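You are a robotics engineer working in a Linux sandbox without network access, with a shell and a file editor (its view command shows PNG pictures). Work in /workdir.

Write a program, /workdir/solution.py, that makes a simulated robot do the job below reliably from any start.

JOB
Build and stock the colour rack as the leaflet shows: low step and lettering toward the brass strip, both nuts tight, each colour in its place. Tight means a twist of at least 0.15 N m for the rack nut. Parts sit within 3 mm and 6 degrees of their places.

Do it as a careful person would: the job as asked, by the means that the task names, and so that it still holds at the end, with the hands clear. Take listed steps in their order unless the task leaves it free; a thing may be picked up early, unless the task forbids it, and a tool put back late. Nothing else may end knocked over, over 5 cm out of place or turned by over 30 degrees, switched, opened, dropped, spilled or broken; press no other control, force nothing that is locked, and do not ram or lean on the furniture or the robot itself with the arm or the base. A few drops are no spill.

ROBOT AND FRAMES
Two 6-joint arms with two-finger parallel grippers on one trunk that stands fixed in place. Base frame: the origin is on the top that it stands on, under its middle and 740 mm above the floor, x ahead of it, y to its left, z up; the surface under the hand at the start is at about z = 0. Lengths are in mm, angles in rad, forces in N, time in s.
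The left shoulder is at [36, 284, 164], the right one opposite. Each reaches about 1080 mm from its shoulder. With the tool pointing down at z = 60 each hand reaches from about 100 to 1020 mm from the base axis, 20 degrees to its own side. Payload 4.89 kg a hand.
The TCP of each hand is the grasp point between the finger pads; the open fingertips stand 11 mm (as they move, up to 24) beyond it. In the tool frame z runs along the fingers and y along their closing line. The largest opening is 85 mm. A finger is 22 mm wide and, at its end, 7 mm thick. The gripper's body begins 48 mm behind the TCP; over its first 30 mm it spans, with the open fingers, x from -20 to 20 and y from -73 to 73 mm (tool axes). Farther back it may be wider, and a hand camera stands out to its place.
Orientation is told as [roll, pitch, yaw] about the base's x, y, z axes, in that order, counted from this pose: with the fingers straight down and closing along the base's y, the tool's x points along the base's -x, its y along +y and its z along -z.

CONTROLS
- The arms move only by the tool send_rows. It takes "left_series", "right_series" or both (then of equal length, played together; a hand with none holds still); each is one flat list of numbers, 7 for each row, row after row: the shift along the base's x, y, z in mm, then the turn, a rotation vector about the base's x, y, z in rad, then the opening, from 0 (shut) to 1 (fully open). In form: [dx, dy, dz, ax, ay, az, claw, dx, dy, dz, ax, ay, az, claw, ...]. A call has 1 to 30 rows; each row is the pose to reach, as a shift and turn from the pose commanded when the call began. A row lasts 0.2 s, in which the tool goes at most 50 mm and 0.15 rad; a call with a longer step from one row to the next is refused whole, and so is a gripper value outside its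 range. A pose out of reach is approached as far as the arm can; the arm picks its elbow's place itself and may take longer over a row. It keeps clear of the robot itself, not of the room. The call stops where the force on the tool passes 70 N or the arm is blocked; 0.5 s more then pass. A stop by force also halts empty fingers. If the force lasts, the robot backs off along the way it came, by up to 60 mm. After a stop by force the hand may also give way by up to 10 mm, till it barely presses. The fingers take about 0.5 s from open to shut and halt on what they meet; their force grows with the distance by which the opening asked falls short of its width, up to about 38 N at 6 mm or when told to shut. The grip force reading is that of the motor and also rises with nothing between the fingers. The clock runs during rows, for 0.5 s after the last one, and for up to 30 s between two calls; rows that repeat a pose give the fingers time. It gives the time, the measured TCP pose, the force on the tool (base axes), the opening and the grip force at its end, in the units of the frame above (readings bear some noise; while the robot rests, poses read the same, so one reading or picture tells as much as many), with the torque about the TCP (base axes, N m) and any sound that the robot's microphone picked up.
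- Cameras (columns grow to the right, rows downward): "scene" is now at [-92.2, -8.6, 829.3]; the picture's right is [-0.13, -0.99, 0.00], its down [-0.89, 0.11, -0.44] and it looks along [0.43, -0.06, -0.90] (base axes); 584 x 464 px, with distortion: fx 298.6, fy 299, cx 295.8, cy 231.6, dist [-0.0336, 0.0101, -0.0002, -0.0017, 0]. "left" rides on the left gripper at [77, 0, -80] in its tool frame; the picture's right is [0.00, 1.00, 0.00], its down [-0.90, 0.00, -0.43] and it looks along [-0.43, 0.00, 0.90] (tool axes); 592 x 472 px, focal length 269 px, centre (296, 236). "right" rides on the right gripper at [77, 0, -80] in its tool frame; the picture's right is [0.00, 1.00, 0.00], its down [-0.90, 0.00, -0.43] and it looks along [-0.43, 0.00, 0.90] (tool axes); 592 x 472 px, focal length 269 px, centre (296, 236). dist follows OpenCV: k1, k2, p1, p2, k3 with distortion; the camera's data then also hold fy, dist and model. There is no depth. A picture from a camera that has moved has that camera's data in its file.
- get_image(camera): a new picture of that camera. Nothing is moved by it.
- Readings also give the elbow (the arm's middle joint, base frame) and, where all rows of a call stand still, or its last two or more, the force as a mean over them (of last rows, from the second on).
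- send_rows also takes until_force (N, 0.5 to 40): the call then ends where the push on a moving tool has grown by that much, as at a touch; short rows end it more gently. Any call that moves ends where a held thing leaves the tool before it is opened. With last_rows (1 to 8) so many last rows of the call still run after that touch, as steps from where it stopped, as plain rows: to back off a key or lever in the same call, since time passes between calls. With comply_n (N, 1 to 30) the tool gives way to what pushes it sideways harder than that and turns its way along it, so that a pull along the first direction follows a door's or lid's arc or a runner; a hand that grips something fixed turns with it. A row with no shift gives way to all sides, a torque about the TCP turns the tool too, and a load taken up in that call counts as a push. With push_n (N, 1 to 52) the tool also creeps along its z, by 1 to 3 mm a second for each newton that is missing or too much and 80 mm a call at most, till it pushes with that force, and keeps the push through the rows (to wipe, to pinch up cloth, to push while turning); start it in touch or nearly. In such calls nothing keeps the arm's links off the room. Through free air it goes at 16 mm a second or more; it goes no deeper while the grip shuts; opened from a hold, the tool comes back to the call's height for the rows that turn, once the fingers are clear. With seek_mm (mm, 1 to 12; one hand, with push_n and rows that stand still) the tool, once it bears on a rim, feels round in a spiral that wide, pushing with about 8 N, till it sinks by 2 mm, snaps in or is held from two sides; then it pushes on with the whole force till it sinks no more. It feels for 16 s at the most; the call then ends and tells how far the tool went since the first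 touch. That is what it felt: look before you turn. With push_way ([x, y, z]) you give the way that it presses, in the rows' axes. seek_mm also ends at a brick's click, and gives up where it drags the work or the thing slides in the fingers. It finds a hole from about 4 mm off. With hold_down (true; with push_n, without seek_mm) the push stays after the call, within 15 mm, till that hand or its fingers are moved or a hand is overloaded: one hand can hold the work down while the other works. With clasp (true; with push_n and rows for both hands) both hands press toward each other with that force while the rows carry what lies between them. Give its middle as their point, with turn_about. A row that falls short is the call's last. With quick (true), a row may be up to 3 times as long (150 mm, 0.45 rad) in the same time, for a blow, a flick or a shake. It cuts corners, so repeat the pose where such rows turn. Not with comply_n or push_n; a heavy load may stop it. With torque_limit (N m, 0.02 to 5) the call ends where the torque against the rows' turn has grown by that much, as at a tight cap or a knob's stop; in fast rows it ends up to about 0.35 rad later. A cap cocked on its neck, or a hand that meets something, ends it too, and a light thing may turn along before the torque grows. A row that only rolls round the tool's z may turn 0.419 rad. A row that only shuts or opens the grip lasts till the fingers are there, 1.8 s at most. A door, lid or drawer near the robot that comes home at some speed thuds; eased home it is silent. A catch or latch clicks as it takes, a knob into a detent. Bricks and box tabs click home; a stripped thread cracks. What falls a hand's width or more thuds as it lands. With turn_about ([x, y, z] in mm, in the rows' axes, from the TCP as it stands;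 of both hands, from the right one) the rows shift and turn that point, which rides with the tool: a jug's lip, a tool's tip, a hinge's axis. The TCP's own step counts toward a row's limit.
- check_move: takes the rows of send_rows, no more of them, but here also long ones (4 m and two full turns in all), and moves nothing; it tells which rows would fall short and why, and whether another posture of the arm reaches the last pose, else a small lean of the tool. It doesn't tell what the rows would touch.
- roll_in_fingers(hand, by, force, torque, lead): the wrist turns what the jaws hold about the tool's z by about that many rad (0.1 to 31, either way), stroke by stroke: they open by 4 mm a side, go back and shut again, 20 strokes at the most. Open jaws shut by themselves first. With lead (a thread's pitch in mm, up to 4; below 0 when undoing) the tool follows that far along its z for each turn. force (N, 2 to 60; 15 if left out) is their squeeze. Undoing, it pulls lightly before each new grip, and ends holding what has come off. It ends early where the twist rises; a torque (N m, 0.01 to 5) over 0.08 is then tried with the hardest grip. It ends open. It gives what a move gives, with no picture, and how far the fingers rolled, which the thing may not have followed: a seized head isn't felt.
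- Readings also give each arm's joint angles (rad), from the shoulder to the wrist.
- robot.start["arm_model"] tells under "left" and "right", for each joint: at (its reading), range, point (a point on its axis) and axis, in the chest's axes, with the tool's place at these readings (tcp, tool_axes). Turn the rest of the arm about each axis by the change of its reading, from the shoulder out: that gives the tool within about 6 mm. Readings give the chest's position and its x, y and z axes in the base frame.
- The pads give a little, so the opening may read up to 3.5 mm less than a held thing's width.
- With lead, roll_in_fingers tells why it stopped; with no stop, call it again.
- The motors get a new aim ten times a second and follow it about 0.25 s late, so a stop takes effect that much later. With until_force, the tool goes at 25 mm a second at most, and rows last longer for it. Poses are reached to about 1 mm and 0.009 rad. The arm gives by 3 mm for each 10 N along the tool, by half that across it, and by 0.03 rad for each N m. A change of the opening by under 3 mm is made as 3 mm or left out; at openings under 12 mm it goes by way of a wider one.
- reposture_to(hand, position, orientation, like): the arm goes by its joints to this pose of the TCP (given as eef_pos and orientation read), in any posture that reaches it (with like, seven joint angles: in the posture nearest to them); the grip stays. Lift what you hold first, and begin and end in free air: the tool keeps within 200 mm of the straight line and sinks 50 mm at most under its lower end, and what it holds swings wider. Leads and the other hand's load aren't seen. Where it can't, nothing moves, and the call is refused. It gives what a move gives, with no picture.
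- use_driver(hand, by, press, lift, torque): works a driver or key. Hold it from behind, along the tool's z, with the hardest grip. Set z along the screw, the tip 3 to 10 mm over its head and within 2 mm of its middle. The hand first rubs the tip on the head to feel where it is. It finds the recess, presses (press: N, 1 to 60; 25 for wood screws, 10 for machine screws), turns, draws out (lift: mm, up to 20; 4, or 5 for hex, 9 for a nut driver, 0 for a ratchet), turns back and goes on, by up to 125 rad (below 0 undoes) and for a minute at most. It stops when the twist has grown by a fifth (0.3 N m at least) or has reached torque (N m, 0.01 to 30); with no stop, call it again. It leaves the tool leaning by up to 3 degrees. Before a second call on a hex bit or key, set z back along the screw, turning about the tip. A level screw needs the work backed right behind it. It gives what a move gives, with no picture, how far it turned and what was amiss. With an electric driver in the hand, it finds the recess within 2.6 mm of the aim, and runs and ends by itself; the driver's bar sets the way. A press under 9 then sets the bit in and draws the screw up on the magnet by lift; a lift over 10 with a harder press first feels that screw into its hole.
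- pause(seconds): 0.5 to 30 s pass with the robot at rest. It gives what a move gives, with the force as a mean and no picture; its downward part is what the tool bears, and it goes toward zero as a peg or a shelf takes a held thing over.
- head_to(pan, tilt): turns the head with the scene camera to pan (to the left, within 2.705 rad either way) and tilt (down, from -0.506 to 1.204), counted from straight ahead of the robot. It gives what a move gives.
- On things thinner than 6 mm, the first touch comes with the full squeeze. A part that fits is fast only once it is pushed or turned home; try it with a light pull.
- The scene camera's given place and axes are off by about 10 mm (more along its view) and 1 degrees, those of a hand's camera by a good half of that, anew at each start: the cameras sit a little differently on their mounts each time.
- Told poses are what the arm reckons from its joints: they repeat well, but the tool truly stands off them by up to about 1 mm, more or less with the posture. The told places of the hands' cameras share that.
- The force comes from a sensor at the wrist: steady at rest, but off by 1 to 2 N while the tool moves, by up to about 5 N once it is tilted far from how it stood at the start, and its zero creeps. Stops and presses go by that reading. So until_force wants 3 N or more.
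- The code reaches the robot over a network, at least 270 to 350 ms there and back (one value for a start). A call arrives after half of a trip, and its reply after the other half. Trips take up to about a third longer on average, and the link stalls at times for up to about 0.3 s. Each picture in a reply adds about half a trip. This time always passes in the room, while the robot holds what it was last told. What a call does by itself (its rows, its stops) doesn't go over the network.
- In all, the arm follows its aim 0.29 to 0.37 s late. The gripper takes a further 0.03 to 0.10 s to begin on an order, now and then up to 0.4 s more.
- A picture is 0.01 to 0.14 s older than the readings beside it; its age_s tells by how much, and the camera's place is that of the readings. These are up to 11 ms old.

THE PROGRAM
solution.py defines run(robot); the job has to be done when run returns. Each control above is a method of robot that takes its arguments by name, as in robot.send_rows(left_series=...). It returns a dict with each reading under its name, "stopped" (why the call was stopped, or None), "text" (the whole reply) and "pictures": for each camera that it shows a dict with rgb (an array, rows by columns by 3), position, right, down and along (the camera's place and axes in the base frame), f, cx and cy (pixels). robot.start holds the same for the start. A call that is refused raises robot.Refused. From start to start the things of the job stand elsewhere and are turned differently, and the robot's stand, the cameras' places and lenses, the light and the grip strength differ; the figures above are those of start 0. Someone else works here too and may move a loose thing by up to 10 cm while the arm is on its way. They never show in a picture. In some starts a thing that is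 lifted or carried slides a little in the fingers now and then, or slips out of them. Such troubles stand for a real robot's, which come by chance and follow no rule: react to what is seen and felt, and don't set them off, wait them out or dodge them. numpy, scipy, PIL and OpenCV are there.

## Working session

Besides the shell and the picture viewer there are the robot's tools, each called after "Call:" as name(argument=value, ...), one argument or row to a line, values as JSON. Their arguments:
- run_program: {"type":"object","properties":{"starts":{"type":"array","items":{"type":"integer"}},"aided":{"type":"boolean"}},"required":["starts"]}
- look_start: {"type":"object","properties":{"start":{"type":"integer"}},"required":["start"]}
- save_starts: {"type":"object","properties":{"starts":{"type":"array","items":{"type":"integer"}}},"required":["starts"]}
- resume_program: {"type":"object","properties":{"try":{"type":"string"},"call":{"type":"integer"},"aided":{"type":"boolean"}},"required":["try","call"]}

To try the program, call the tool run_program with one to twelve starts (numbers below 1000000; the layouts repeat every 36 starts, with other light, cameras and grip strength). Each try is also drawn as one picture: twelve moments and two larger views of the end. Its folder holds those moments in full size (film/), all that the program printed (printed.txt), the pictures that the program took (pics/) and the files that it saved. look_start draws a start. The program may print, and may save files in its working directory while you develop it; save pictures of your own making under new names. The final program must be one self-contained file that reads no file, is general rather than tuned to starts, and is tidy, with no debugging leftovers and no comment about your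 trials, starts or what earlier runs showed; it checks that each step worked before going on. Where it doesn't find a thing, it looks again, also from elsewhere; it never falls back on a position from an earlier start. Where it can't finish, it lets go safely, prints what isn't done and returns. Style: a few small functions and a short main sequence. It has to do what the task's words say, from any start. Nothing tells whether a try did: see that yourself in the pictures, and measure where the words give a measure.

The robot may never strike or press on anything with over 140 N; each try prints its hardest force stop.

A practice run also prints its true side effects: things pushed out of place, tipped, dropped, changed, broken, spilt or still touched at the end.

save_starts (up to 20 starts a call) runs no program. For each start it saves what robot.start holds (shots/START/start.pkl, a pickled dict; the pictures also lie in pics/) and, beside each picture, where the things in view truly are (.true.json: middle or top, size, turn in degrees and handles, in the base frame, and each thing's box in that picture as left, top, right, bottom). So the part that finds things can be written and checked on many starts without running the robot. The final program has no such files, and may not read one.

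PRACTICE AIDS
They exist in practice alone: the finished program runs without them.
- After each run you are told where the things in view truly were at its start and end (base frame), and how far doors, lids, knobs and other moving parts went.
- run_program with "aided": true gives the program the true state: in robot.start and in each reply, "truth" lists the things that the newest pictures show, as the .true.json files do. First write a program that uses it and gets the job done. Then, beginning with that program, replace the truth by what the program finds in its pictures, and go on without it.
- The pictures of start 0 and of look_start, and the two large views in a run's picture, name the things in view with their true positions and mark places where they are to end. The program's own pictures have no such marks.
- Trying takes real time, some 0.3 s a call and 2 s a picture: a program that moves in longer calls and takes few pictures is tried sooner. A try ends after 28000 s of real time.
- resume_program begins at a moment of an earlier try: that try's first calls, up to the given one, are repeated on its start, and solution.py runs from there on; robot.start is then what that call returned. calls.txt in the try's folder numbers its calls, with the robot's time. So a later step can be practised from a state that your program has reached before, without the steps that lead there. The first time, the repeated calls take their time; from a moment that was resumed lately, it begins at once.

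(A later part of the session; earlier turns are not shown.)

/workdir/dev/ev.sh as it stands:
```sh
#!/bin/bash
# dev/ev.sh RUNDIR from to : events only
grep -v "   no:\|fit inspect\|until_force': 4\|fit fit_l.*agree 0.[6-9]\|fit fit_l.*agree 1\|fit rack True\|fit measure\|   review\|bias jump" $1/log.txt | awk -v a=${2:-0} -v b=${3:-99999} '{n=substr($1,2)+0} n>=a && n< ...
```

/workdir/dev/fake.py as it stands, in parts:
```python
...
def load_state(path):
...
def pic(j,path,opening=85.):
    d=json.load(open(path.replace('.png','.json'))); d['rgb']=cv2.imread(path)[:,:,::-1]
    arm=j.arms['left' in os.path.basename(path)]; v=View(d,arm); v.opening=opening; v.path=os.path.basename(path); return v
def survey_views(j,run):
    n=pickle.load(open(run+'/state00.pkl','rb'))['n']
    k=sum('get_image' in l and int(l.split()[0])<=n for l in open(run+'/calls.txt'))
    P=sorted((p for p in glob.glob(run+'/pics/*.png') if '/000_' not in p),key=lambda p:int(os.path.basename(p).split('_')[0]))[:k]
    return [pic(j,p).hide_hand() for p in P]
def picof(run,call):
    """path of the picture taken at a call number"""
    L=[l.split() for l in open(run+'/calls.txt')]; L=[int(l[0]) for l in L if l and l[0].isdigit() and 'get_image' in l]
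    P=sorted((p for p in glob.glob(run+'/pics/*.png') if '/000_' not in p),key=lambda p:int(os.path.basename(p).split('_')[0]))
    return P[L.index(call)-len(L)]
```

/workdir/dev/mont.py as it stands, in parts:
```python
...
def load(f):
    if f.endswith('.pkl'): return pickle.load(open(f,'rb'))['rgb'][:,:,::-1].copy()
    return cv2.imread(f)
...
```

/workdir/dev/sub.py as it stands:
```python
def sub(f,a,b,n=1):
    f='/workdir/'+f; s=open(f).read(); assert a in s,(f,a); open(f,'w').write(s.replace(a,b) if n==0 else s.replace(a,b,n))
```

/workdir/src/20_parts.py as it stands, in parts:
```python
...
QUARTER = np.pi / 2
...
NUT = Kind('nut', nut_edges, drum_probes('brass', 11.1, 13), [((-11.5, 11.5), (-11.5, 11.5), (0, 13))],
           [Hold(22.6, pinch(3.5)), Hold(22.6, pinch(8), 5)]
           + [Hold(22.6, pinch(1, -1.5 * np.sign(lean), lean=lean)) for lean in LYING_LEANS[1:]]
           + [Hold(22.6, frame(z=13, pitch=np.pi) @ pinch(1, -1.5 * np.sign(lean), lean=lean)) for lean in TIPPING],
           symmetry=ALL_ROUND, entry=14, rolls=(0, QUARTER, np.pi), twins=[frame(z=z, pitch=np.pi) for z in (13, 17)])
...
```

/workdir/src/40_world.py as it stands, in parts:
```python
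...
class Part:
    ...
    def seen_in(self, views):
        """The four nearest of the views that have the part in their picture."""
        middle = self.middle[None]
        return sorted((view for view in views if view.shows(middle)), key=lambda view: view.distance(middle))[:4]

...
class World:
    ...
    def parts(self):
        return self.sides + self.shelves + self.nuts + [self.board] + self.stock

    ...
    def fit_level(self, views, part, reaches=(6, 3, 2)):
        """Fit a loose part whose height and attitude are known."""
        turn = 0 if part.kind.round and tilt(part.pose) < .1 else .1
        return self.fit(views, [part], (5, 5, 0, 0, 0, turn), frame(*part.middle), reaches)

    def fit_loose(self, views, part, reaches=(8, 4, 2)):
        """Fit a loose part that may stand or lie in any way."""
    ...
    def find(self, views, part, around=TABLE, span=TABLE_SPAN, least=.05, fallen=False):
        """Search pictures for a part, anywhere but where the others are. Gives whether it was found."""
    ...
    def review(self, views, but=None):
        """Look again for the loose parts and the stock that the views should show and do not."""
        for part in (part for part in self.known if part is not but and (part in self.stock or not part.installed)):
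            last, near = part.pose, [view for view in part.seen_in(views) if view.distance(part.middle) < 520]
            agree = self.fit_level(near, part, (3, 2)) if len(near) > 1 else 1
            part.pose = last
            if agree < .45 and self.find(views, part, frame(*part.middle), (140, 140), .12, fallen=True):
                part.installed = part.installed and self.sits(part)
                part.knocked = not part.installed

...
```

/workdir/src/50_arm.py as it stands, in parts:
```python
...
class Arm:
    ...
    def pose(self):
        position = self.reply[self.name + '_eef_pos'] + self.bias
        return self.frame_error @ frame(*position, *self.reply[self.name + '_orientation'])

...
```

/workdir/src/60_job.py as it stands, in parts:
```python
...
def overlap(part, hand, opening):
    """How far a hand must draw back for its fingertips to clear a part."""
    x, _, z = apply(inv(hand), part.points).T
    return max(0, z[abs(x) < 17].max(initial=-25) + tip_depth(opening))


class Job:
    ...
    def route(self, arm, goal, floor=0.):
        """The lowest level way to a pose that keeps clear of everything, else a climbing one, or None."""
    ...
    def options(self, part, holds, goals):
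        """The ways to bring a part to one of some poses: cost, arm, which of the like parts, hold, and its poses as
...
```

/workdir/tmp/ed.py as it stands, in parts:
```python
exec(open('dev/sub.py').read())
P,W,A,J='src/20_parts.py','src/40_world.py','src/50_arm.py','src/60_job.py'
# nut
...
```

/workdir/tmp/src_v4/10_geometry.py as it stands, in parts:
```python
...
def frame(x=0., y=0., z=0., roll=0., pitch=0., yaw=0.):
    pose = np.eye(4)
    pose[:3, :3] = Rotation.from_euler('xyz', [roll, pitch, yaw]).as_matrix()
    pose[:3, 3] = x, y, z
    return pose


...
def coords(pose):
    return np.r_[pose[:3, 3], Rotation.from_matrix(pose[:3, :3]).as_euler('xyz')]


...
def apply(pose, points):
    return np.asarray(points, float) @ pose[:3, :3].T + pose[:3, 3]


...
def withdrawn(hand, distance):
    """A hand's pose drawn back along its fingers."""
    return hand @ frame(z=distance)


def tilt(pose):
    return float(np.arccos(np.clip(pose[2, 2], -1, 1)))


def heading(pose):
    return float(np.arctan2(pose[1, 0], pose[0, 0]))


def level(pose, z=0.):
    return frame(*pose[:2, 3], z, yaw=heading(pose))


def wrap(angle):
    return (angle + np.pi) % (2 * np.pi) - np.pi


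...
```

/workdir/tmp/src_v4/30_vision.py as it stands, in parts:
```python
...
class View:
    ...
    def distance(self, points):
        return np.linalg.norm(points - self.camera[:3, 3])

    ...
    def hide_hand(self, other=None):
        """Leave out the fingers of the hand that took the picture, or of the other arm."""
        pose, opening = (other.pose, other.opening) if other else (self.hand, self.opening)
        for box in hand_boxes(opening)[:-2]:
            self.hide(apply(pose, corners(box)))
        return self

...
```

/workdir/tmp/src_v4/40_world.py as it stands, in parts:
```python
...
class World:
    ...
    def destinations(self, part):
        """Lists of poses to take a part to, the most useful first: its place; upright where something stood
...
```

```bash
cd /workdir && sed -n 290,560p src/60_job.py; cat dev/trace.py; cat dev/build.sh dev/fake.py
```

```text
        arm.go(part.pose @ hold.pose, 5., until_force=6)
        if hold.width > 10:
            self.home_in(arm, part, (6, 3, 2), 2.5)
        arm.set_opening(hold.width - 9)
        if not arm.gripping:
            raise Trouble(f'the fingers closed to {arm.opening:.0f} mm')
        arm.load, arm.grip, arm.source = part, inv(hold.pose), part.pose
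        if not part.kind.stand and part.points[:, 2].min() < 2:
            self.world.spots.append(frame(*part.middle[:2], yaw=heading(part.pose)))

    def lift(self, arm, part):
        """Raise a gripped part, edging away from anything that it would brush on its way up."""
        def room(shift):
            column = [frame(*shift * min(z / 24, 1)) @ raised(arm.aim, z) for z in (8, 16, 24, 50, 90, 130, 170)]
            return min(self.room(arm, column, arm.opening, part, arm.grip), 8) - shift.any()

        upward = unit(UP - arm.aim[2, 1] * arm.aim[:3, 1])
        arm.go(frame(*upward * (26 if part.kind.stand else 8)) @ arm.aim, 8.)
        for shift in sorted(np.vstack([np.zeros(3), ring(20, 0, 8)]), key=room, reverse=True):
            way = line(arm.aim, frame(*shift) @ raised(arm.aim, 24), 10.)
            if not shift.any() or arm.can(way):
                return arm.follow(way)

    def hand_over(self, giver, part, pose):
        """Hold a part up for the other hand to take by its other face. Gives that arm and where the part can go."""
        self.travel(giver, pose @ inv(giver.grip))
        part.pose = giver.pose @ giver.grip
        taker, goal = self.plan(part)
        self.world.fit_held([taker.look().hide_hand()], part, giver.pose)
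        self.pick(taker, part)
        taker.source = self.world.spots[-1]
        self.release(giver, part)
        self.park(giver)
        return taker, goal

    # -- putting it in

    def witness(self, arm):
        """A view of a held plate's face by the other hand, brought into line with the rack."""
        other, plate = self.other(arm), arm.aim @ arm.grip
        middle = apply(plate, (0, 0, 45))
        ahead = np.arctan2(*(middle[:2] - other.base)[::-1])
        yaws = [heading(arm.aim) + side + turn for side in (-QUARTER, QUARTER) for turn in (0, -.4, .4)]
        yaws.sort(key=lambda yaw: abs(wrap(yaw - ahead)) + 2 * abs(np.cos(yaw - heading(plate))))
        poses = [sight(middle, yaw, slant, distance) for slant, distance in ((.9, 290), (.7, 330)) for yaw in yaws]
        other.claw = 1.
        for view in self.look_from(other, [pose for pose in poses if other.strain(pose) < 1]):
            self.park(other)
            view.hide_hand().hide_hand(arm)
            rack = level(self.world.plinth.pose)
            seen = refine([view], self.world.shape(self.world.rack, rack), rack, (1, 1, .3, 0, 0, .002), (4, 2))
            view.told = inv(other.frame_error) @ rack @ inv(seen) @ other.frame_error @ view.told
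            return [view]
        return []

    def view_rack(self, arm):
        """Look at the whole rack from its front and note how it stands. Gives the view, if the hand got to one."""
        self.park(self.other(arm))
        rack, views = self.world.plinth.pose, []
        poses = [sight(apply(rack, (10, 0, 60)), heading(rack), slant, distance)
                 for slant, distance in ((.45, 290), (.3, 320), (.15, 350))]
        for view in self.look_from(arm, poses):
            if arm.load:
                arm.load.pose = view.hand @ arm.grip
            views = [view.hide_hand()]
            if self.world.find_rack(views):
                return views
        if views or not arm.load:
            raise Trouble('the rack is not where it was seen')

    def measure(self, arm, part):
        """See where the rack stands and how the part sits in the fingers; the other hand looks too at a plate.
        Gives whether the rack was where it was expected."""
        world, kind = self.world, part.kind
        view = arm.look().hide_hand()
        part.pose = view.hand @ arm.grip
        if kind is not SHELF and not world.fit_rack([view], .3):
            return False
        if part in world.stock:
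            world.fit([view], part.supports, (.5, .5, 0, 0, 0, 0), reaches=(2, 2))
        views = (self.witness(arm) if kind.stand else []) + [view] * (arm.hold.width > 10)
        if views and world.fit_held(views, part, view.hand) < .3:
            raise Trouble('it is not seen in the fingers')
        arm.grip = inv(view.hand) @ part.pose
        return True

    @staticmethod
    def align(arm, target, height):
        """Hold the part square over a pose. Gives the hand's pose that has the part there."""
        goal = target @ inv(arm.grip)
        for _ in range(4):
            error = abs(coords(inv(goal) @ arm.pose)[3:]).max()
            if error < (.02 if arm.load.kind.round else .0035):
                break
            if error < .015:
                arm.go(raised(goal, height) @ frame(yaw=.025))
            arm.go(raised(goal, height))
        hand = arm.pose
        return frame(*target[:3, 3] - (hand @ arm.grip)[:3, 3] + hand[:3, 3] - arm.aim[:3, 3]) @ arm.aim

    @staticmethod
    def lower(arm, goal, seated=3.):
        """Let the part down to its goal; where it catches, rub it round in a spiral under a light push until it
        sinks. Gives whether it got there."""
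        near = raised(goal, arm.load.kind.entry + 3.5)
        arm.go(near)
        push = 4 + max(0., arm.reply[arm.name + '_wrist_force'][2])
        arm.send(line(near, raised(goal, -2.5), 1.6), until_force=4)
        for shifts in np.split(np.array(SPIRAL + SPIRAL[::-1]), 8):
            if arm.pose[2, 3] - goal[2, 3] < seated or not arm.gripping:
                break
            height = arm.aim[2, 3] - goal[2, 3]
            arm.send([frame(*shift, height) @ goal for shift in shifts], push_n=push, push_way=[0, 0, -1])
        if not arm.gripping:
            raise Trouble('it left the fingers')
        return arm.pose[2, 3] - goal[2, 3] < seated

    def insert(self, arm, part, goal):
        """Bring a held part to its place and set it in."""
        kind, turn = part.kind, inv(self.world.target(part)) @ goal
        height = kind.entry + (14 if kind.round else 20)
        aside = frame(y=-22 * np.sign(part.place[1, 3]) * (kind is SIDE))
        for count in range(3):
            if count or kind is SHELF:
                self.view_rack(arm)
            self.travel(arm, raised(self.world.target(part) @ aside @ turn @ inv(arm.grip), height))
            if not self.measure(arm, part):
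                continue
            goal = self.align(arm, self.world.target(part) @ turn, height)
            if self.lower(arm, goal, 7 if kind is NUT else 3):
                return arm.press(2)
            arm.go(raised(arm.aim, height + goal[2, 3] - arm.aim[2, 3]), 10.)
        raise Trouble('it does not go in')

    def slacken(self, arm, part):
        """Ease a nut that is on its stud, and draw its side to the right distance from the other."""
        world, (side,) = self.world, part.supports
        shift = frame(*-world.splay * np.sign(side.place[1, 3]) * world.plinth.pose[:3, 1])
        arm.go(shift @ arm.aim @ frame(yaw=.5))
        side.pose = shift @ side.pose

    def tighten(self, arm, part):
        """Run a nut down its stud until it takes the torque, then nip it up as far as the fingers hold."""
        seat = (self.world.target(part) @ inv(arm.grip))[2, 3]
        part.pose, arm.load, arm.grip = self.world.target(part), None, None
        for torque in np.linspace(TIGHT + .03, TIGHT, 7):
            tight = arm.roll(25, torque, THREAD)
            if arm.pose[2, 3] < seat - 1:
                arm.go(raised(arm.aim, seat + 1 - arm.pose[2, 3]))
            if tight:
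                return arm.roll(1.5, NIP, THREAD)
        raise Trouble('it does not get tight')

    @staticmethod
    def release(arm, part):
        """Open the fingers and draw them back."""
        if arm.load:
            part.pose = arm.pose @ arm.grip
        width, arm.load, arm.grip, arm.hold = arm.hold.width, None, None, None
        arm.set_opening(max(width + RELEASE, 14))
        arm.go(withdrawn(arm.aim, overlap(part, arm.aim, width) + 20), 15.)

    def put(self, arm, part, pose):
        """Set a held part down outside the rack."""
        height = part.kind.entry + 20
        self.travel(arm, raised(pose @ inv(arm.grip), height))
        self.lower(arm, self.align(arm, pose, height), 3 if part.kind.stand else 10)
        self.release(arm, part)

    def inspect(self, arm, part):
        """Check by sight that a part sits in its place, and note how the rack stands now."""
        world, kind = self.world, part.kind
        part.pose = world.target(part)
        if kind.round:
            views = [arm.look().hide_hand()]
            world.fit_rack(views, .3)
        else:
            arm.claw = 1.
            views = self.view_rack(arm)
        if kind is NUT:
            clamped = [piece for nut in world.nuts if nut.installed for piece in (nut, *nut.supports)]
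            world.fit(views, world.shelves[2:] + clamped, (1, 1, 0, 0, 0, .005), reaches=(2, 2))
        part.pose = world.target(part)
        if world.fit(views, [part], kind.play, reaches=(4, 2)) < .35 or not world.sits(part):
            raise Trouble('it does not sit in its place')
        if kind is NUT:
            part.supports[0].pose = frame(*(part.pose - world.target(part))[:2, 3]) @ part.supports[0].pose
            if clamped and abs(world.splay) > 1 + .1 * part.attempts:
                raise Trouble('it holds its side at the wrong distance for the back board')
        part.installed = True
        for built in () if kind.round else world.rack[1:]:
            if not built.kind.round:
                built.pose = world.plinth.pose @ level(inv(world.plinth.pose) @ built.pose, built.place[2, 3])
                world.fit(views, [built], (1, 1, 0, 0, 0, .01), reaches=(2, 2))

    # -- the whole

    def let_go(self, part):
        """Put back what a hand still holds or, failing that, set it down where it is; then draw the hand clear."""
        for arm in sorted((arm for arm in self.arms if arm.hold), key=lambda arm: bool(arm.load)):
            arm.press(0)
            if arm.load and arm.gripping:
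                with suppress(Trouble):
                    self.park(self.other(arm))
                    self.put(arm, part, arm.source)
            if arm.load and arm.gripping:
                drop = lowest(part.kind.boxes, arm.pose @ arm.grip) + 3
                arm.send(line(arm.aim, raised(arm.aim, -drop), 4.), until_force=4)
            with suppress(Trouble):
                arm.hold and self.release(arm, part)

    def attempt(self, part):
        """Take a part and bring it to its place or, where no one grip does that, to where the next grip can."""
        on_stud = part.kind is NUT and self.world.sits(part, 7)
        arm, goal = self.plan(part)
        self.pick(arm, part)
        if on_stud:
            self.slacken(arm, part)
        else:
            self.lift(arm, part)
            if np.allclose(goal[:3, 3], HANGING[0][:3, 3]):
                arm, goal = self.hand_over(arm, part, goal)
            if gap(goal, self.world.target(part)) > 1:
                return self.put(arm, part, goal)
            self.insert(arm, part, goal)
        if part.kind is NUT:
            self.tighten(arm, part)
        self.release(arm, part)
        self.inspect(arm, part)

    def install(self, part):
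        """Put a part in its place; when a step fails, find the part again and start anew. Gives whether it is in."""
        for count in range(12):
            try:
                if count or part.pose is None or part.knocked:
                    self.look_for(part)
                    part.installed, part.knocked = part.kind is not NUT and self.world.sits(part), False
                if not part.installed:
                    self.attempt(part)
            except Trouble as trouble:
                print(f'The {part.kind.name}: {trouble}.')
                self.let_go(part)
            if part.installed or part.pose is None:
                return part.installed
        return False

    def build(self):
        """Install what is missing, in the leaflet's order, and look the result over. Gives whether all is in."""
        world = self.world
        for part in world.parts:
            if not part.installed and not self.install(part) and part not in world.stock:
                raise Trouble(f'the rack cannot be built without the {part.kind.name}')
        world.review(self.look_round(apply(world.plinth.pose, (0, 0, 80)), (300, 360), .35, 3))
        return all(part.installed for part in world.parts)


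def run(robot):
    job = Job(robot)
    try:
        job.survey()
        if not job.build():
            job.build()
    except Trouble as trouble:
        print(f'Stopped: {trouble}.')
    with suppress(Trouble):
        job.park(*job.arms)
    missing = [part.kind.name for part in job.world.parts if not part.installed]
    print('Not in the rack: ' + ', '.join(missing) if missing else 'The rack is built and stocked.')


# ======== dev tracing (not part of the solution)
import functools, pickle, sys, os, time as _time
np.set_printoptions(precision=2, suppress=True, linewidth=200)
_S = {'n': 0, 'clock': 0}
def _log(*a): print('[%d %.0fs]' % (_S['n'], _S['clock']), *a, flush=True)
class _Robot:
    def __init__(s, r): s._r = r; s.start = r.start; s.Refused = r.Refused
    def __getattr__(s, name):
        def call(**k):
            _S['n'] += 1
            rep = getattr(s._r, name)(**k); _S['clock'] = rep.get('clock', _S['clock'])
            if rep.get('truth') and name == 'get_image': _S.setdefault('truth', {}).update({(t['name'], i): (_S['n'], t['centre'], t['yaw'], t['tilt']) for t in rep['truth'] for i in [[u for u in rep['truth'] if u['name'] == t['name']].index(t)]}); pickle.dump(rep['truth'], open('truth%04d.pkl' % _S['n'], 'wb'))
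            opts = {a: b for a, b in k.items() if 'series' not in a}
            if name == 'check_move':
                if 'every row is in reach' not in rep['text']: _log('   no:', rep['text'][:110].replace('\n', ' '))
            elif name != 'get_image':
                t = rep['text']; extra = [x for x in rep if x not in s.start and x not in ('stopped', 'text', 'pictures') and not x.startswith(('left_', 'right_')) and 'joints allow' not in x and 'stopped in' not in x]
                h = k.get('hand') or ('left' if 'left_series' in k else 'right')
                if rep['stopped'] or 'seek_mm' in k or name != 'send_rows' or extra:
                    _log('  ', name, opts, 'z %.1f' % rep[h + '_eef_pos'][2], 'F', rep[h + '_wrist_force'], 'open', rep[h + '_opening'], (rep['stopped'] or '')[:90 if 'until_force' in k else 400], {x: rep[x] for x in extra},
                         ' | '.join(l for l in t.split('\n') if not l.startswith(('left_', 'right_', 'clock', 'chest', 'head')) and 'joints allow' not in l)[:500] if name != 'send_rows' or 'seek_mm' in k else '')
            return rep
        return call
def _wrap(cls, name, before=None, after=None):
    f = getattr(cls, name)
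    if isinstance(cls.__dict__[name], staticmethod): f = (lambda h: lambda self, *a, **k: h(*a, **k))(f)
    @functools.wraps(f)
    def g(self, *a, **k):
        m = before(self, *a, **k) if before else None
        try: r = f(self, *a, **k)
        except Trouble as t:
            if not hasattr(t, 'told'): t.told = 1; _log('!!', name, t)
            raise
        if after: after(self, m, r, *a, **k)
        return r
    setattr(cls, name, g)
def _fit_after(w, before, r, views, parts, slack, about=None, reaches=None):
    caller = sys._getframe(2).f_code.co_name
    up = [sys._getframe(k).f_code.co_name for k in (3, 4, 5)]
    if 'review' in up and 'find' not in up and r < .6: _log('   review', parts[0].kind.name, '%.2f' % r)
    if 'find' in up or 'review' in up or caller == 'fit_held' and reaches == (8, 4, 2): return
    A = before if about is None or caller == 'fit_rack' else about; d = coords(inv(A) @ parts[0].pose @ inv(before) @ A)
    _log('   fit', caller, parts[0].kind.name, views[0].arm.name, 'agree %.2f' % r, d[:3], (d[3:] * 1000).round())
    ref = parts[0].pose; im = _draw(views[0], w.shape(parts, ref), ref)
    cv2.imwrite('f%04d_%s_%s.jpg' % (_S['n'], caller, parts[0].kind.name.split()[-1]), im, [1, 88])
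def _draw(view, shape, pose):
    im = np.clip(view.rgb * 150, 0, 255).astype(np.uint8)[:, :, ::-1].copy()
    im = cv2.resize(im, None, fx=2, fy=2, interpolation=cv2.INTER_CUBIC)
    m = match(view, shape, pose, 2); px = view.project(apply(pose, m[0])); e = misfit(view, m, pose)
    for p, ok, er in zip(px, m[3], e):
        cv2.circle(im, tuple(np.round(((p + .5) * 2 - .5) * 16).astype(int)), 22, (0, 255, 0) if ok and abs(er) < 1 else (0, 0, 255), -1, cv2.LINE_AA, 4)
    return im[::-1, ::-1]
_wrap(World, 'fit', lambda w, views, parts, *a, **k: parts[0].pose, _fit_after)
def _rack_after(w, before, r, views, least, guess=None):
    shape = w.shape([p for p in w.rack if not p.kind.round], w.plinth.pose); d = coords(inv(before) @ w.plinth.pose)
    _log('   fit rack', r, views[0].arm.name, 'agree %.2f' % agreement(views, shape, w.plinth.pose), d[:3], (d[3:] * 1000).round())
    cv2.imwrite('f%04d_rack.jpg' % _S['n'], _draw(views[0], shape, w.plinth.pose), [1, 88])
_wrap(World, 'fit_rack', lambda w, *a: w.plinth.pose, _rack_after)
_wrap(World, 'find', None, lambda w, m, r, views, part, *a, **k: (not r or a or k) and _log('find', part.kind.name, r, part.pose is not None and (part.middle, 'tilt %.2f' % tilt(part.pose))))
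_wrap(World, 'fit_held', lambda w, views, part, hand: part.pose, lambda w, m, r, views, part, hand: (r < .6 or np.abs(part.pose - m).max() > 2.5) and _log(' HELD %.2f' % r, coords(inv(hand) @ part.pose @ inv(m) @ hand)))
_wrap(Job, 'survey', None, lambda j, m, r: _log('survey', *['%s(%d,%d)' % (p.kind.name.split()[0], *p.pose[:2, 3]) for p in j.world.known]))
def _save(j, part):
    w = j.world; i = w.parts.index(part); _log('==== part', i, part.kind.name)
    st = {'fixed': w.backdrop, 'poses': [(p.kind.name, p.place, p.pose, p.installed) for p in [w.plinth] + w.parts], 'homes': [p.home for p in w.parts], 'n': _S['n'], 'spots': w.spots,
          'arms': [{k: getattr(a, k) for k in ('mount_error', 'frame_error', 'bias', 'claw', 'aim')} for a in j.arms]}
    pickle.dump(st, open('state%02d.pkl' % i, 'wb'))
_wrap(Job, 'install', _save)
_wrap(Job, 'plan', None, lambda j, m, r, part: _log(' plan', r[0].name, 'hand', coords(part.pose @ r[0].hold.pose), 'w', r[0].hold.width, 'goal', coords(r[1] @ r[0].hold.pose)))
_wrap(Job, 'pick', None, lambda j, m, r, arm, *a: _log(' picked, opening', arm.opening, 'F', arm.reply[arm.name + '_wrist_force']))
_lower = Job.lower
def _low(arm, goal, *a):
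    _S['goal'] = goal; n = _S['n']; r = _lower(arm, goal, *a); _log(' lower:', r, 'calls', _S['n'] - n, arm.pose[:3, 3] - goal[:3, 3], 'F', arm.reply[arm.name + '_wrist_force']); return r
Job.lower = staticmethod(_low)
_wrap(Job, 'inspect', None, lambda j, m, r, arm, part: _log(' seated', coords(inv(j.world.plinth.pose @ part.place) @ part.pose) * [1, 1, 1, 100, 100, 100]))
def _sent(arm, m, r, poses, **k):
    e = arm.pose[:3, 3] - poses[-1][:3, 3]
    if 'push_n' in k or k.get('until_force') == 4 and 'goal' in _S and arm.pose[2, 3] - _S['goal'][2, 3] > 3 + 4 * (arm.hold.width == 22.6): _log('   RUB' if 'push_n' in k else '   CATCH', arm.pose[:3, 3] - _S['goal'][:3, 3], 'F', arm.reply[arm.name + '_wrist_force'], 'M', arm.reply[arm.name + '_moment'])
    if not r and np.linalg.norm(e) > 3 and not k: _log('   off course', arm.name, e, 'F', arm.reply[arm.name + '_wrist_force'], 'bias', arm.bias)
_wrap(Arm, 'send', None, _sent)
_wrap(Arm, 'look', lambda a: a.bias.copy(), lambda a, m, r: np.linalg.norm(a.bias - m) > 1 and _log('   bias jump', a.name, a.bias - m))
for _n in ('insert', 'look_for', 'measure', 'travel', 'lift', 'let_go', 'put', 'tighten', 'release', 'hand_over'): _wrap(Job, _n)
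_real_print = print
_OUT = open('log.txt', 'w')
def _log(*a): _real_print('[%d %.0fs]' % (_S['n'], _S['clock']), *a, file=_OUT, flush=True)
_run = run
RESUME = LAST = None
DROPS = {}   # part index -> share of the way at which the fingers open
_take = Job.take
def _dropping(arm, way):
    j = _S['job']; i = j.world.parts.index(arm.load) if arm.load else None
    if i not in DROPS: return _take(arm, way)
    cut = min(int(DROPS.pop(i) * len(way)) + 1, len(way)); way = way + way[-1:] * 3
    if cut > 24: arm.send(way[:cut - 24]); way = way[cut - 24:]; cut = 24
    rows = arm.series(way[:cut + 2]); key = arm.name + '_series'
    for k in (cut - 1, cut, cut + 1): rows[key][7 * k + 6] = (arm.hold.width + 14) / 85
    arm.reply = j.robot.send_rows(**rows); arm.aim = arm.pose; arm.claw = (arm.hold.width + 14) / 85
    _log('DROP', arm.load.kind.name, (way[cut - 1] @ arm.grip)[:3, 3]); raise Trouble('dropped on purpose')
Job.take = staticmethod(_dropping)
_wrap(Job, '__init__', lambda j, robot: _S.update(job=j))
def _looked(j, m, r, part):
    T = [t for k, t in _S.get('truth', {}).items() if part.kind.name.split()[0] in k[0] and part.kind.name.split()[-1] in k[0]]
    T = min(T, key=lambda t: np.linalg.norm(part.middle - t[1]), default=None)
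    _log(' LOOKED', part.kind.name, part.middle, 'tilt %.0f' % np.degrees(tilt(part.pose)), 'truth', T)
_wrap(Job, 'look_for', None, _looked)
def run(robot):
    robot = _Robot(robot)
    if RESUME:
        st = pickle.loads(RESUME); _S['n'] = st['n']
        def survey(j):
            w = j.world; w.backdrop = st['fixed'][st['fixed'][:, 0] > 100]; kinds = {k.name: (k, s) for r, s in zip(ROWS, w.shelves) for k in r.values()}
            w.stock = [Part(kinds[n][0], pl, [kinds[n][1]]) for n, pl, _, _ in st['poses'][9:]]
            for p, (n, pl, pose, inst) in zip([w.plinth] + w.parts, st['poses']): p.pose, p.installed = pose, inst
            for a, d in zip(j.arms, st['arms']): a.__dict__.update(d); a.aim = d.get('aim', a.pose)
            for i in st.get('knocked', []): w.parts[i].knocked = True
            for p, h in zip(w.parts, st.get('homes', [])): p.home = h
            w.spots = st.get('spots', [level(p.home) for p in w.parts if p.installed and not p.kind.stand])
        Job.survey = survey
    inst = Job.install
    def install(j, part):
        if part.installed: return True
        if LAST is not None and j.world.parts.index(part) > LAST: raise Trouble('dev stop')
        return inst(j, part)
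    Job.install = install
    _run(robot)
#!/bin/bash
# dev/build.sh [LAST part index] [state pkl]   -> traced solution.py ; dev/build.sh final -> clean
cd /workdir
if [ "$1" = final ]; then cat src/*.py > solution.py; exit; fi
cat src/*.py dev/trace.py > solution.py
[ -n "$1" ] && [ "$1" != - ] && echo "LAST = $1" >> solution.py
[ -n "$2" ] && python3 -c "
import pickle,zlib,base64,numpy as np
st=pickle.load(open('$2','rb')); st['fixed']=st['fixed'].astype(np.float16).astype(np.float32); import sys; print('resume at call',st['n'],file=sys.stderr)
print('import zlib,base64; RESUME = zlib.decompress(base64.b64decode(%r))'%base64.b64encode(zlib.compress(pickle.dumps(st))))" >> solution.py
python3 -m py_compile solution.py
[ -n "$DROPS" ] && echo "DROPS.update({$DROPS})" >> solution.py
exit 0
exec(open('/workdir/dev/off.py').read())
class FakeRobot:
    class Refused(Exception): pass
    def __init__(s): s.start=pickle.load(open('/workdir/shots/3/start.pkl','rb'))
    def check_move(s,**k): return {'text':'every row is in reach'}
def load_state(path):
    st=pickle.load(open(path,'rb')); j=Job(FakeRobot()); w=j.world; w.backdrop=st['fixed'][st['fixed'][:,0]>100]
    kinds={k.name:(k,s) for r,s in zip(ROWS,w.shelves) for k in r.values()}
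    w.stock=[Part(kinds[n][0],pl,[kinds[n][1]]) for n,pl,_,_ in st['poses'][9:]]
    for p,(n,pl,pose,inst) in zip([w.plinth]+w.parts,st['poses']): p.pose,p.installed=pose,inst
    for a,d in zip(j.arms,st['arms']): a.__dict__.update(d)
    for p,h in zip(w.parts,st.get('homes',[])): p.home=h
    w.spots=st.get('spots',[level(p.home) for p in w.parts if p.installed and not p.kind.stand and p.home is not None])
    return j
import json
def pic(j,path,opening=85.):
    d=json.load(open(path.replace('.png','.json'))); d['rgb']=cv2.imread(path)[:,:,::-1]
    arm=j.arms['left' in os.path.basename(path)]; v=View(d,arm); v.opening=opening; v.path=os.path.basename(path); return v
def survey_views(j,run):
    n=pickle.load(open(run+'/state00.pkl','rb'))['n']
    k=sum('get_image' in l and int(l.split()[0])<=n for l in open(run+'/calls.txt'))
    P=sorted((p for p in glob.glob(run+'/pics/*.png') if '/000_' not in p),key=lambda p:int(os.path.basename(p).split('_')[0]))[:k]
    return [pic(j,p).hide_hand() for p in P]
def picof(run,call):
    """path of the picture taken at a call number"""
    L=[l.split() for l in open(run+'/calls.txt')]; L=[int(l[0]) for l in L if l and l[0].isdigit() and 'get_image' in l]
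    P=sorted((p for p in glob.glob(run+'/pics/*.png') if '/000_' not in p),key=lambda p:int(os.path.basename(p).split('_')[0]))
    return P[L.index(call)-len(L)]
```

```bash
cd /workdir && cat dev/off.py | head -30; cat tmp/t6.py; cat tmp/t7.py; cat tmp/t8.py; grep -n "review\|find " runs/038_start17/log.txt runs/038_start19/log.txt | head -40
```

```text
import sys,glob,pickle,time,os
sys.path.insert(0,'/workdir/dev')
for _f in sorted(glob.glob('/workdir/src/*.py')): exec(compile(open(_f).read(),_f,'exec'))
from mont import mont
np.set_printoptions(precision=3,suppress=True,linewidth=160)
class FakeArm:
    def __init__(s,name='left'): s.name=name; s.opening=85; s.frame_error=np.eye(4); s.mount_error=np.eye(4); s.load=None
def LV(path,arm): return View(pickle.load(open(path,'rb')),arm)
def draw(view,items=(),scale=2,reach=2,crop=None):
    im=np.clip(view.rgb*140,0,255).astype(np.uint8)[:,:,::-1].copy()
    im[view.hidden>0]=im[view.hidden>0]//2+np.uint8([60,0,0])
    im=cv2.resize(im,None,fx=scale,fy=scale,interpolation=cv2.INTER_CUBIC); allp=[]
    for shape,pose in items:
        m=match(view,shape,pose,reach); px=view.project(apply(pose,m[0])); e=misfit(view,m,pose); allp.append(px)
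        for p,ok,er in zip(px,m[3],e):
            cv2.circle(im,tuple(np.round(((p+.5)*scale-.5)*16).astype(int)),20,(0,255,0) if ok and abs(er)<1 else (0,0,255),-1,cv2.LINE_AA,4)
    if crop is not None and allp and len(np.vstack(allp)):
        a=np.vstack(allp); lo=np.maximum(a.min(0)-crop,0)*scale; hi=(a.max(0)+crop)*scale
        im=im[int(lo[1]):int(hi[1]),int(lo[0]):int(hi[0])]
    return im[::-1,::-1].copy()
def ogrid(view,pose,a0,a1,b0,b1,res=.125,step=10,plane='xz',off=0):
    g=np.stack(np.meshgrid(np.arange(a0,a1,res),np.arange(b1,b0,-res)),-1)
    pts=np.insert(g,{'xz':1,'xy':2,'yz':0}[plane],off,axis=2)
    uv=np.float32(view.project(apply(pose,pts.reshape(-1,3))).reshape(g.shape))
    im=cv2.remap(np.clip(view.rgb*150,0,255).astype(np.uint8),uv[...,0],uv[...,1],cv2.INTER_CUBIC)[:,:,::-1].copy()
    for a in np.arange(np.ceil(a0/step)*step,a1,step):
        u=int(round((a-a0)/res)); cv2.putText(im,'%d'%a,(u-10,12),0,0.38,(0,255,255))
        for b in np.arange(np.ceil(b0/step)*step,b1,step):
            v=int(round((b1-b)/res)); cv2.drawMarker(im,(u,v),(0,255,0),0,5); cv2.putText(im,'%d'%b,(0,v+4),0,0.38,(0,255,255))
    return im
exec(open('dev/fake.py').read())
j=load_state('runs/038_start15/state12.pkl'); w=j.world; p=w.parts[12]
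for a in j.arms: a.aim=a.parking
w.spots.append(level(p.pose))
for xy,yaw in (((465,252.6),QUARTER),((465,252.6),-QUARTER),((260.4,-85.5),QUARTER)):
    p.pose=frame(*xy,15,pitch=-QUARTER,yaw=yaw)@frame(z=-21); print('==',xy,yaw,'lid toward',p.pose[:3,2].round())
    for c,arm,loose,hold,start,goal in sorted(j.options(p,[w.target(p)]),key=lambda o:o[0]):
        grasp=start@hold.pose; over=withdrawn(grasp,overlap(p,grasp,10)+80); arm.reply=dict(arm.reply); arm.reply[arm.name+'_opening']=85
        print('%.1f'%c,arm.name,coords(grasp),'room over',j.room(arm,[over],85),'route',j.route(arm,over) is not None)
exec(open('dev/fake.py').read())
for s in (15,16):
    run=f'runs/038_start{s}'; j=load_state(run+'/state00.pkl'); w=j.world; V=survey_views(j,run); print([v.path for v in V])
    k=[i for i,v in enumerate(V) if v.arm.name=='left'][0]; V=V[1:k]+V[k+1:]
    for p in w.parts: p.pose=p.home=None
    for part in w.sides: print(w.find(V,part),coords(part.pose)[[0,1,5]])
    part.pose=part.home=None
    for pose,score in Map(V,frame(*TABLE[:2,3],0),TABLE_SPAN,4.).search(SIDE.probes,SIDE.turns,8):
        part.note(pose); near=part.seen_in(V); a=w.fit_loose(near,part) if near else 0
        print('  ',coords(pose)[[0,1,5]],'%.2f'%score,'agree %.2f'%a,coords(part.pose)[[0,1,5]],len(near),part.meets(w.sides[0]))
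exec(open('dev/fake.py').read())
run='runs/038_start14'; j=load_state(run+'/state05.pkl')
V=[pic(j,picof(run,c)).hide_hand() for c in (380,383,386)]
def mk(rc,zc,zt,r):
    def shape(eye):
        disc=lathe('brass',can_profile(r,zc,zt,.2),eye); collar=lathe('brass',can_profile(rc,0,zc+.5,.2),eye)
        return disc,collar
    def edges(eye):
        disc,collar=shape(eye)
        def behind(g,other):
            rays=lambda p:(p-eye)/np.linalg.norm(p-eye,axis=1,keepdims=True)
            ax=np.linalg.svd([np.array([0,0,6.])-eye])[2]
            fl=lambda p:np.float32(1000*(p-eye)@ax[1:].T/((p-eye)@ax[0])[:,None])
            o=fl(other[1]); return np.array([cv2.pointPolygonTest(o,tuple(map(float,q)),True)>-1 for q in fl(g[1])])
        return [only(g,~b) for g,b in ((disc,behind(disc,collar)),(collar,behind(collar,disc))) if (~b).any()]
    return edges
best=None
for yaw in np.arange(0,6.28,.5):
    P=frame(435.7,123.7,11.2,pitch=QUARTER,yaw=yaw)@frame(z=-6.5); s=mk(7,4.1,13.1,11.1)
    P=refine(V,s,P,(5,5,5,.3,.3,0),(8,4,2)); a=agreement(V,s,P)
    if best is None or a>best[0]: best=a,P
P=best[1]; print(best[0],apply(P,(0,0,6.5)),np.degrees(tilt(P)))
for rc in (6,6.5,7,7.5,8):
  for zc in (3,4.1,5):
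    s=mk(rc,zc,13.1,11.1); Q=refine(V,s,P,(2,2,2,.1,.1,0),(3,2,2)); e=np.concatenate([misfit(v,match(v,s,Q,2),Q) for v in V]); print(rc,zc,'%.2f %.2f'%(agreement(V,s,Q),np.abs(e).mean()),apply(Q,(0,0,6.5)),'%.0f'%np.degrees(tilt(Q)))
s=mk(7,4.1,13.1,11.1)
ims=[cv2.resize(draw(v,[(s,P)],scale=6,crop=12),(420,420)) for v in V]; cv2.imwrite('tmp/m.png',np.hstack(ims))
runs/038_start17/log.txt:160:[324 520s]    review teal pot 0.29
runs/038_start17/log.txt:161:[324 520s] find teal pot True (array([ 327.99, -139.9 ,   53.94]), 'tilt 0.00')
runs/038_start17/log.txt:162:[324 520s] find shelf True (array([ 277.55, -425.19,    5.5 ]), 'tilt 0.00')
runs/038_start17/log.txt:235:[417 630s] find shelf True (array([ 288.12, -484.9 ,    5.5 ]), 'tilt 3.14')
runs/038_start17/log.txt:246:[457 715s] find shelf True (array([ 289.73, -483.93,    5.5 ]), 'tilt 3.14')
runs/038_start17/log.txt:528:[896 1903s] find teal pot True (array([ 127.01, -181.02,   13.  ]), 'tilt 1.57')
runs/038_start17/log.txt:536:[937 2025s] find teal pot True (array([ 130.  , -181.26,   13.  ]), 'tilt 0.00')
runs/038_start19/log.txt:54:[190 388s] find shelf True (array([ 379.28, -306.21,    5.5 ]), 'tilt 0.00')
runs/038_start19/log.txt:111:[303 1064s]    review silver pot 0.48
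runs/038_start19/log.txt:112:[303 1064s] find nut True (array([449.2 , 148.47, 112.14]), 'tilt 0.20')
runs/038_start19/log.txt:148:[387 2099s]    review silver pot 0.39
runs/038_start19/log.txt:149:[387 2099s] find silver pot True (array([218.47,  79.5 ,  20.55]), 'tilt 1.00')
runs/038_start19/log.txt:150:[387 2099s] find nut True (array([442.61, -79.79, 112.71]), 'tilt 0.24')
runs/038_start19/log.txt:414:[775 3054s] find silver pot True (array([217.09,  81.66,  13.  ]), 'tilt 0.00')
```

```bash
cd /workdir && cat > tmp/t9.py <<'EOF'
exec(open('dev/fake.py').read())
for run,st,calls,name in (('runs/038_start17','state03',324,'teal pot'),('runs/038_start19','state05',387,'silver pot')):
    L=[l.split() for l in open(run+'/calls.txt')]; L=[int(l[0]) for l in L if l and l[0].isdigit() and 'get_image' in l]
    cs=[c for c in L if c<=calls][-3:]; print(cs)
    import glob
    j=load_state(f'{run}/{st}.pkl'); w=j.world
    V=[pic(j,picof(run,c)).hide_hand() for c in cs]
    for p in w.stock+w.nuts+w.shelves:
        last=p.pose; near=[v for v in p.seen_in(V) if v.distance(p.middle)<520]
        if len(near)<2 or p.installed: continue
        a=w.fit_level(near,p,(3,2)); p.pose=last
        res=[]
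        for least in (.5,.4,.3,.2,.12):
            if w.find(V,p,frame(*p.middle),(140,140),least,fallen=True): res=[least,p.middle-apply(last,p.kind.middle),tilt(p.pose)]; break
        p.pose=last
        print(p.kind.name,'%.2f'%a,len(near),res)
EOF
time python3 tmp/t9.py
```

```text
[318, 321, 324]
teal pot 0.29 2 [0.2, array([198.42 ,  42.045,  40.815]), 3.9157064864472834e-05]
shelf 0.01 3 [0.3, array([ 46.405, 265.789,  65.939]), 3.3228921242070426e-06]
shelf 0.99 3 [0.5, array([ 2.386, -2.957,  0.   ]), 1.4901161193847656e-08]
[381, 384, 387]
pink pot 0.95 2 [0.5, array([0.054, 1.06 , 0.   ]), 0.0]
silver pot 0.39 2 [0.2, array([ 2.278, -1.855,  7.55 ]), 0.99718152254882]
real	0m22.096s
user	0m21.615s
sys	0m0.737s
```

```bash
cd /workdir && python3 - <<'EOF'
exec(open('dev/sub.py').read())
sub('src/40_world.py',"frame(*part.middle), (140, 140), .12, fallen=True)","frame(*part.middle), (140, 140), .3, fallen=True)")
EOF
cat > tmp/t6.py <<'EOF'
exec(open('dev/fake.py').read())
j=load_state('runs/038_start15/state12.pkl'); w=j.world; p=w.parts[12]
for a in j.arms: a.aim=a.parking
w.spots.append(level(p.pose))
def first(j,p):
    for k,dest in enumerate(j.destinations(p)):
        o=sorted(j.options(p,*dest),key=lambda o:o[0])
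        for c,arm,loose,hold,start,goal in o[:60]:
            grasp=start@hold.pose; over=withdrawn(grasp,overlap(p,grasp,10)+80); arm.reply=dict(arm.reply); arm.reply[arm.name+'_opening']=85
            if j.route(arm,over): return k,c,arm,hold,start,goal
for xy,yaw in (((465,252.6),QUARTER),((465,252.6),-QUARTER),((260.4,-85.5),QUARTER)):
    p.pose=frame(*xy,15,pitch=-QUARTER,yaw=yaw)@frame(z=-21); print('==',xy,yaw,'lid toward',p.pose[:3,2].round())
    for n in range(4):
        t=time.time(); r=first(j,p)
        if not r: print('none'); break
        k,c,arm,hold,start,goal=r
        print(k,'%.1f'%c,arm.name,'w',hold.width,coords(start@hold.pose),'->',coords(goal@hold.pose),'%.1fs'%(time.time()-t))
        p.pose=goal
        if k==0: break
EOF
time python3 tmp/t6.py; time python3 tmp/t7.py
```

```text
== (465, 252.6) 1.5707963267948966 lid toward [-0. -1.  0.]
0 9.4 left w 30 [465.    232.356  29.28    0.     -0.65    1.571] -> [389.168 -36.484 112.614   0.      0.921   2.774] 1.7s
== (465, 252.6) -1.5707963267948966 lid toward [-0.  1.  0.]
0 6.5 left w 30 [465.    275.314  25.856   0.      0.921   1.571] -> [391.639 -41.889 115.084   0.     -0.65    0.025] 2.0s
== (260.4, -85.5) 1.5707963267948966 lid toward [-0. -1.  0.]
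0 7.1 left w 30 [ 260.4   -108.214   25.856   -0.       0.921   -1.571] -> [391.639 -41.889 115.084   0.     -0.65    0.025] 3.1s
['008_right.png', '012_right.png', '016_right.png', '019_right.png', '023_right.png', '026_right.png', '031_right.png', '034_right.png', '038_right.png', '041_right.png', '045_right.png', '049_right.png', '058_left.png', '062_left.png', '065_left.png', '069_left.png', '073_left.png', '076_left.png', '080_left.png', '084_left.png', '087_left.png', '091_left.png']
True [354.854 158.099  -0.304]
True [339.807 109.274  -0.303]
   [354.    160.     -0.262] 0.54 agree 0.85 [354.058 158.012  -0.3  ] 4 True
   [330.    108.      2.798] 0.44 agree 0.19 [327.734 112.691   2.851] 4 False
   [290.     48.      1.178] 0.34 agree 0.20 [287.253  44.376   1.253] 4 False
   [242.    140.     -0.322] 0.33 agree 0.30 [248.19  136.13   -0.297] 4 False
   [322.    180.     -2.422] 0.33 agree 0.21 [329.13  176.401  -2.519] 3 True
   [386.     88.      2.738] 0.32 agree 0.23 [384.471  95.128   2.829] 4 False
   [342.     48.      2.018] 0.30 agree 0.02 [339.86   47.09    1.972] 4 False
   [430.    156.     -1.762] 0.28 agree 0.13 [433.92  157.06   -1.805] 4 True
['008_right.png', '012_right.png', '015_right.png', '019_right.png', '023_right.png', '026_right.png', '030_right.png', '034_right.png', '038_right.png', '041_right.png', '045_right.png', '049_right.png', '058_left.png', '062_left.png', '065_left.png', '069_left.png', '073_left.png', '076_left.png', '080_left.png', '084_left.png', '087_left.png', '091_left.png']
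True [364.163 177.963  -0.245]
True [351.782 128.501  -0.245]
   [370.    180.     -0.202] 0.57 agree 0.76 [364.192 177.953  -0.241] 4 True
   [346.    128.      2.918] 0.44 agree 0.29 [351.972 128.33    2.883] 4 False
   [398.    160.     -2.782] 0.33 agree 0.09 [396.    156.641  -2.852] 4 True
   [250.    152.     -0.262] 0.30 agree 0.27 [253.492 150.011  -0.24 ] 4 False
   [434.    184.     -1.702] 0.30 agree 0.35 [437.828 185.54   -1.718] 4 True
   [374.     76.      2.258] 0.30 agree 0.04 [373.423  75.378   2.284] 4 False
   [330.    156.     -1.942] 0.28 agree 0.07 [328.838 149.666  -1.934] 4 False
   [306.     64.      1.358] 0.27 agree 0.01 [305.799  64.542   1.364] 4 False
real	0m7.374s
user	0m6.793s
sys	0m0.737s

real	0m11.712s
user	0m11.408s
sys	0m0.509s
```

```bash
cd /workdir && cat > tmp/t10.py <<'EOF'
exec(open('dev/fake.py').read())
s=sys.argv[1]
run=f'runs/038_start{s}'; j=load_state(run+'/state00.pkl'); w=j.world; V=survey_views(j,run)
k=[i for i,v in enumerate(V) if v.arm.name=='left'][0]; V=V[1:k]+V[k+1:]
old=[p.pose for p in w.parts]; oldm=[(p.kind,p.middle,heading(p.pose)) for p in w.parts if p.pose is not None]
for p in w.parts: p.pose=p.home=None
out=[]
for part in sorted(w.parts,key=lambda p:p.kind is NUT):
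    r=w.find(V,part)
    if not r: out.append(part.kind.name+' NOT FOUND'); continue
    a=w.fit_loose(part.seen_in(V),part)
    d=min((np.linalg.norm(part.middle-m),wrap(heading(part.pose)-h)) for k,m,h in oldm if k is part.kind)
    if d[0]>1.5 or a<.55: out.append('%s d=%.1f turn %.2f agree %.2f'%(part.kind.name,d[0],d[1],a))
print(s,out)
EOF
nproc; time (for s in 8 9 10 11 12 13 14 15 16 17 18 19; do echo $s; done | xargs -P 4 -n1 python3 tmp/t10.py)
```

```text
2
11 ['silver pot d=1.8 turn 0.00 agree 0.33']
10 ['silver pot d=0.1 turn 0.00 agree 0.46', 'teal pot d=0.0 turn 0.00 agree 0.53']
8 ['silver pot d=0.0 turn 0.00 agree 0.40']
9 ['back board d=1.4 turn 0.01 agree 0.41', 'silver pot d=0.3 turn 0.00 agree 0.54', 'nut NOT FOUND']
14 ['teal pot d=0.0 turn 0.00 agree 0.47']
12 []
13 ['silver pot d=0.0 turn 0.00 agree 0.49']
15 ['side d=51.1 turn 0.00 agree 0.74', 'silver pot d=0.0 turn 0.00 agree 0.53', 'teal pot d=2.1 turn 0.00 agree 0.42']
16 ['silver pot d=0.1 turn 0.00 agree 0.47']
18 ['silver pot d=0.0 turn 0.00 agree 0.53', 'teal pot d=1.9 turn 0.00 agree 0.52']
17 ['back board d=0.4 turn 0.00 agree 0.50', 'silver pot d=0.0 turn 0.00 agree 0.46']
19 ['silver pot d=0.0 turn 0.00 agree 0.46', 'teal pot d=0.0 turn 0.00 agree 0.42']
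real	1m51.844s
user	3m35.760s
sys	0m3.923s
```

```bash
cd /workdir && grep survey runs/038_start9/log.txt; python3 -c "
import json,glob
for f in glob.glob('shots/9/pics/*.true.json'):
    d=json.load(open(f)); d=d if isinstance(d,list) else d.get('things',d)
    print([ (t['name'],t.get('centre')) for t in d if 'nut' in t['name']])
"; cat dev/mkstate.py; grep -n "" runs/038_start14/calls.txt | sed -n 355,368p; W=170 dev/ev.sh runs/038_start14 345 400 | head -40
```

```text
[72 128s] survey plinth(413,-65) side(361,159) side(361,107) shelf(342,-476) shelf(330,-263) shelf(291,-329) nut(171,-43) back(592,-325) red(285,328) orange(283,393) green(80,178) blue(354,237) black(118,267) beige(162,167) purple(84,22) yellow(431,337) gold(246,-24) pink(236,-113) silver(155,-125) teal(267,-169)
[]
[]
[]
# dev/mkstate.py STATE CALL PARTINDEX x y z OUT [take-from x y]: state in which that part has just fallen near x y
exec(open('/workdir/dev/off.py').read())
st=pickle.load(open(sys.argv[1],'rb')); st['n']=int(sys.argv[2]); i=int(sys.argv[3]); P=[list(p) for p in st['poses']]
if len(sys.argv)>8:
    k=min((k for k in range(len(P)) if P[k][0]==P[i+1][0] and not P[k][3]),key=lambda k:np.hypot(*(P[k][2][:2,3]-np.array(sys.argv[8:10],float))))
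    P[i+1][2],P[k][2]=P[k][2],P[i+1][2]; H=st['homes']; H[i],H[k-1]=H[k-1],H[i]
st['spots']=st.get('spots',[level(h) for h,p in zip(st['homes'][2:],P[3:]) if p[3] and p[0]!='back board'])+[level(P[i+1][2])]*(P[i+1][0] not in('side','back board'))
P[i+1][2]=frame(*map(float,sys.argv[4:7])); st['poses']=P; st['knocked']=[i]
for a in st['arms']: a.pop('aim')
pickle.dump(st,open(sys.argv[7],'wb'))
355:355 523.9 s send_rows
356:356 525.6 s send_rows
357:357 526.0 s get_image
358:358 528.3 s send_rows
359:359 529.6 s send_rows
360:360 531.5 s send_rows
361:361 532.9 s send_rows
362:362 534.4 s send_rows
363:363 535.9 s send_rows
364:364 536.5 s check_move
365:365 543.5 s send_rows
366:366 550.4 s send_rows
367:367 552.6 s send_rows
368:368 553.1 s check_move
[348 509s] seated [-0.35 -0.62 0. 0. 0. 0.4 ]
[348 509s] ==== part 5 nut
[351 520s] plan right hand [436.61 109.14 27.94 0. 0. 0. ] w 22.6 goal [404.17 2.66 133.79 0. 0. 0.03]
[358 528s] picked, opening 22.8 F [-0.2, 1.5, 1.7]
[360 532s] send_rows {} z 59.7 F [0.0, 1.5, 1.2] open 11.6 row 4 the held thing left the tool {} 
[360 532s] !! lift the right hand did not arrive: row 4 the held thing left the tool
[377 574s] find nut True (array([435.69, 123.27, 10.38]), 'tilt 1.09')
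[386 594s] fit fit_loose nut left agree 0.58 [-0.02 0.16 0.42] [61. 52. 0.]
[386 594s] fit fit_level nut left agree 0.59 [-0.02 0.01 0. ] [0. 0. 2.]
[389 606s] LOOKED nut [435.7 123.69 10.56] tilt 59 truth None
[389 606s] !! plan it is out of reach
[399 627s] find nut True (array([435.83, 122.92, 10.25]), 'tilt 1.11')
```

```bash
cd /workdir && python3 dev/mkstate.py runs/038_start14/state05.pkl 363 5 436.6 109.1 0 tmp/s14.pkl 436.6 109.1 && dev/build.sh 7 tmp/s14.pkl
```

```text
resume at call 363
```

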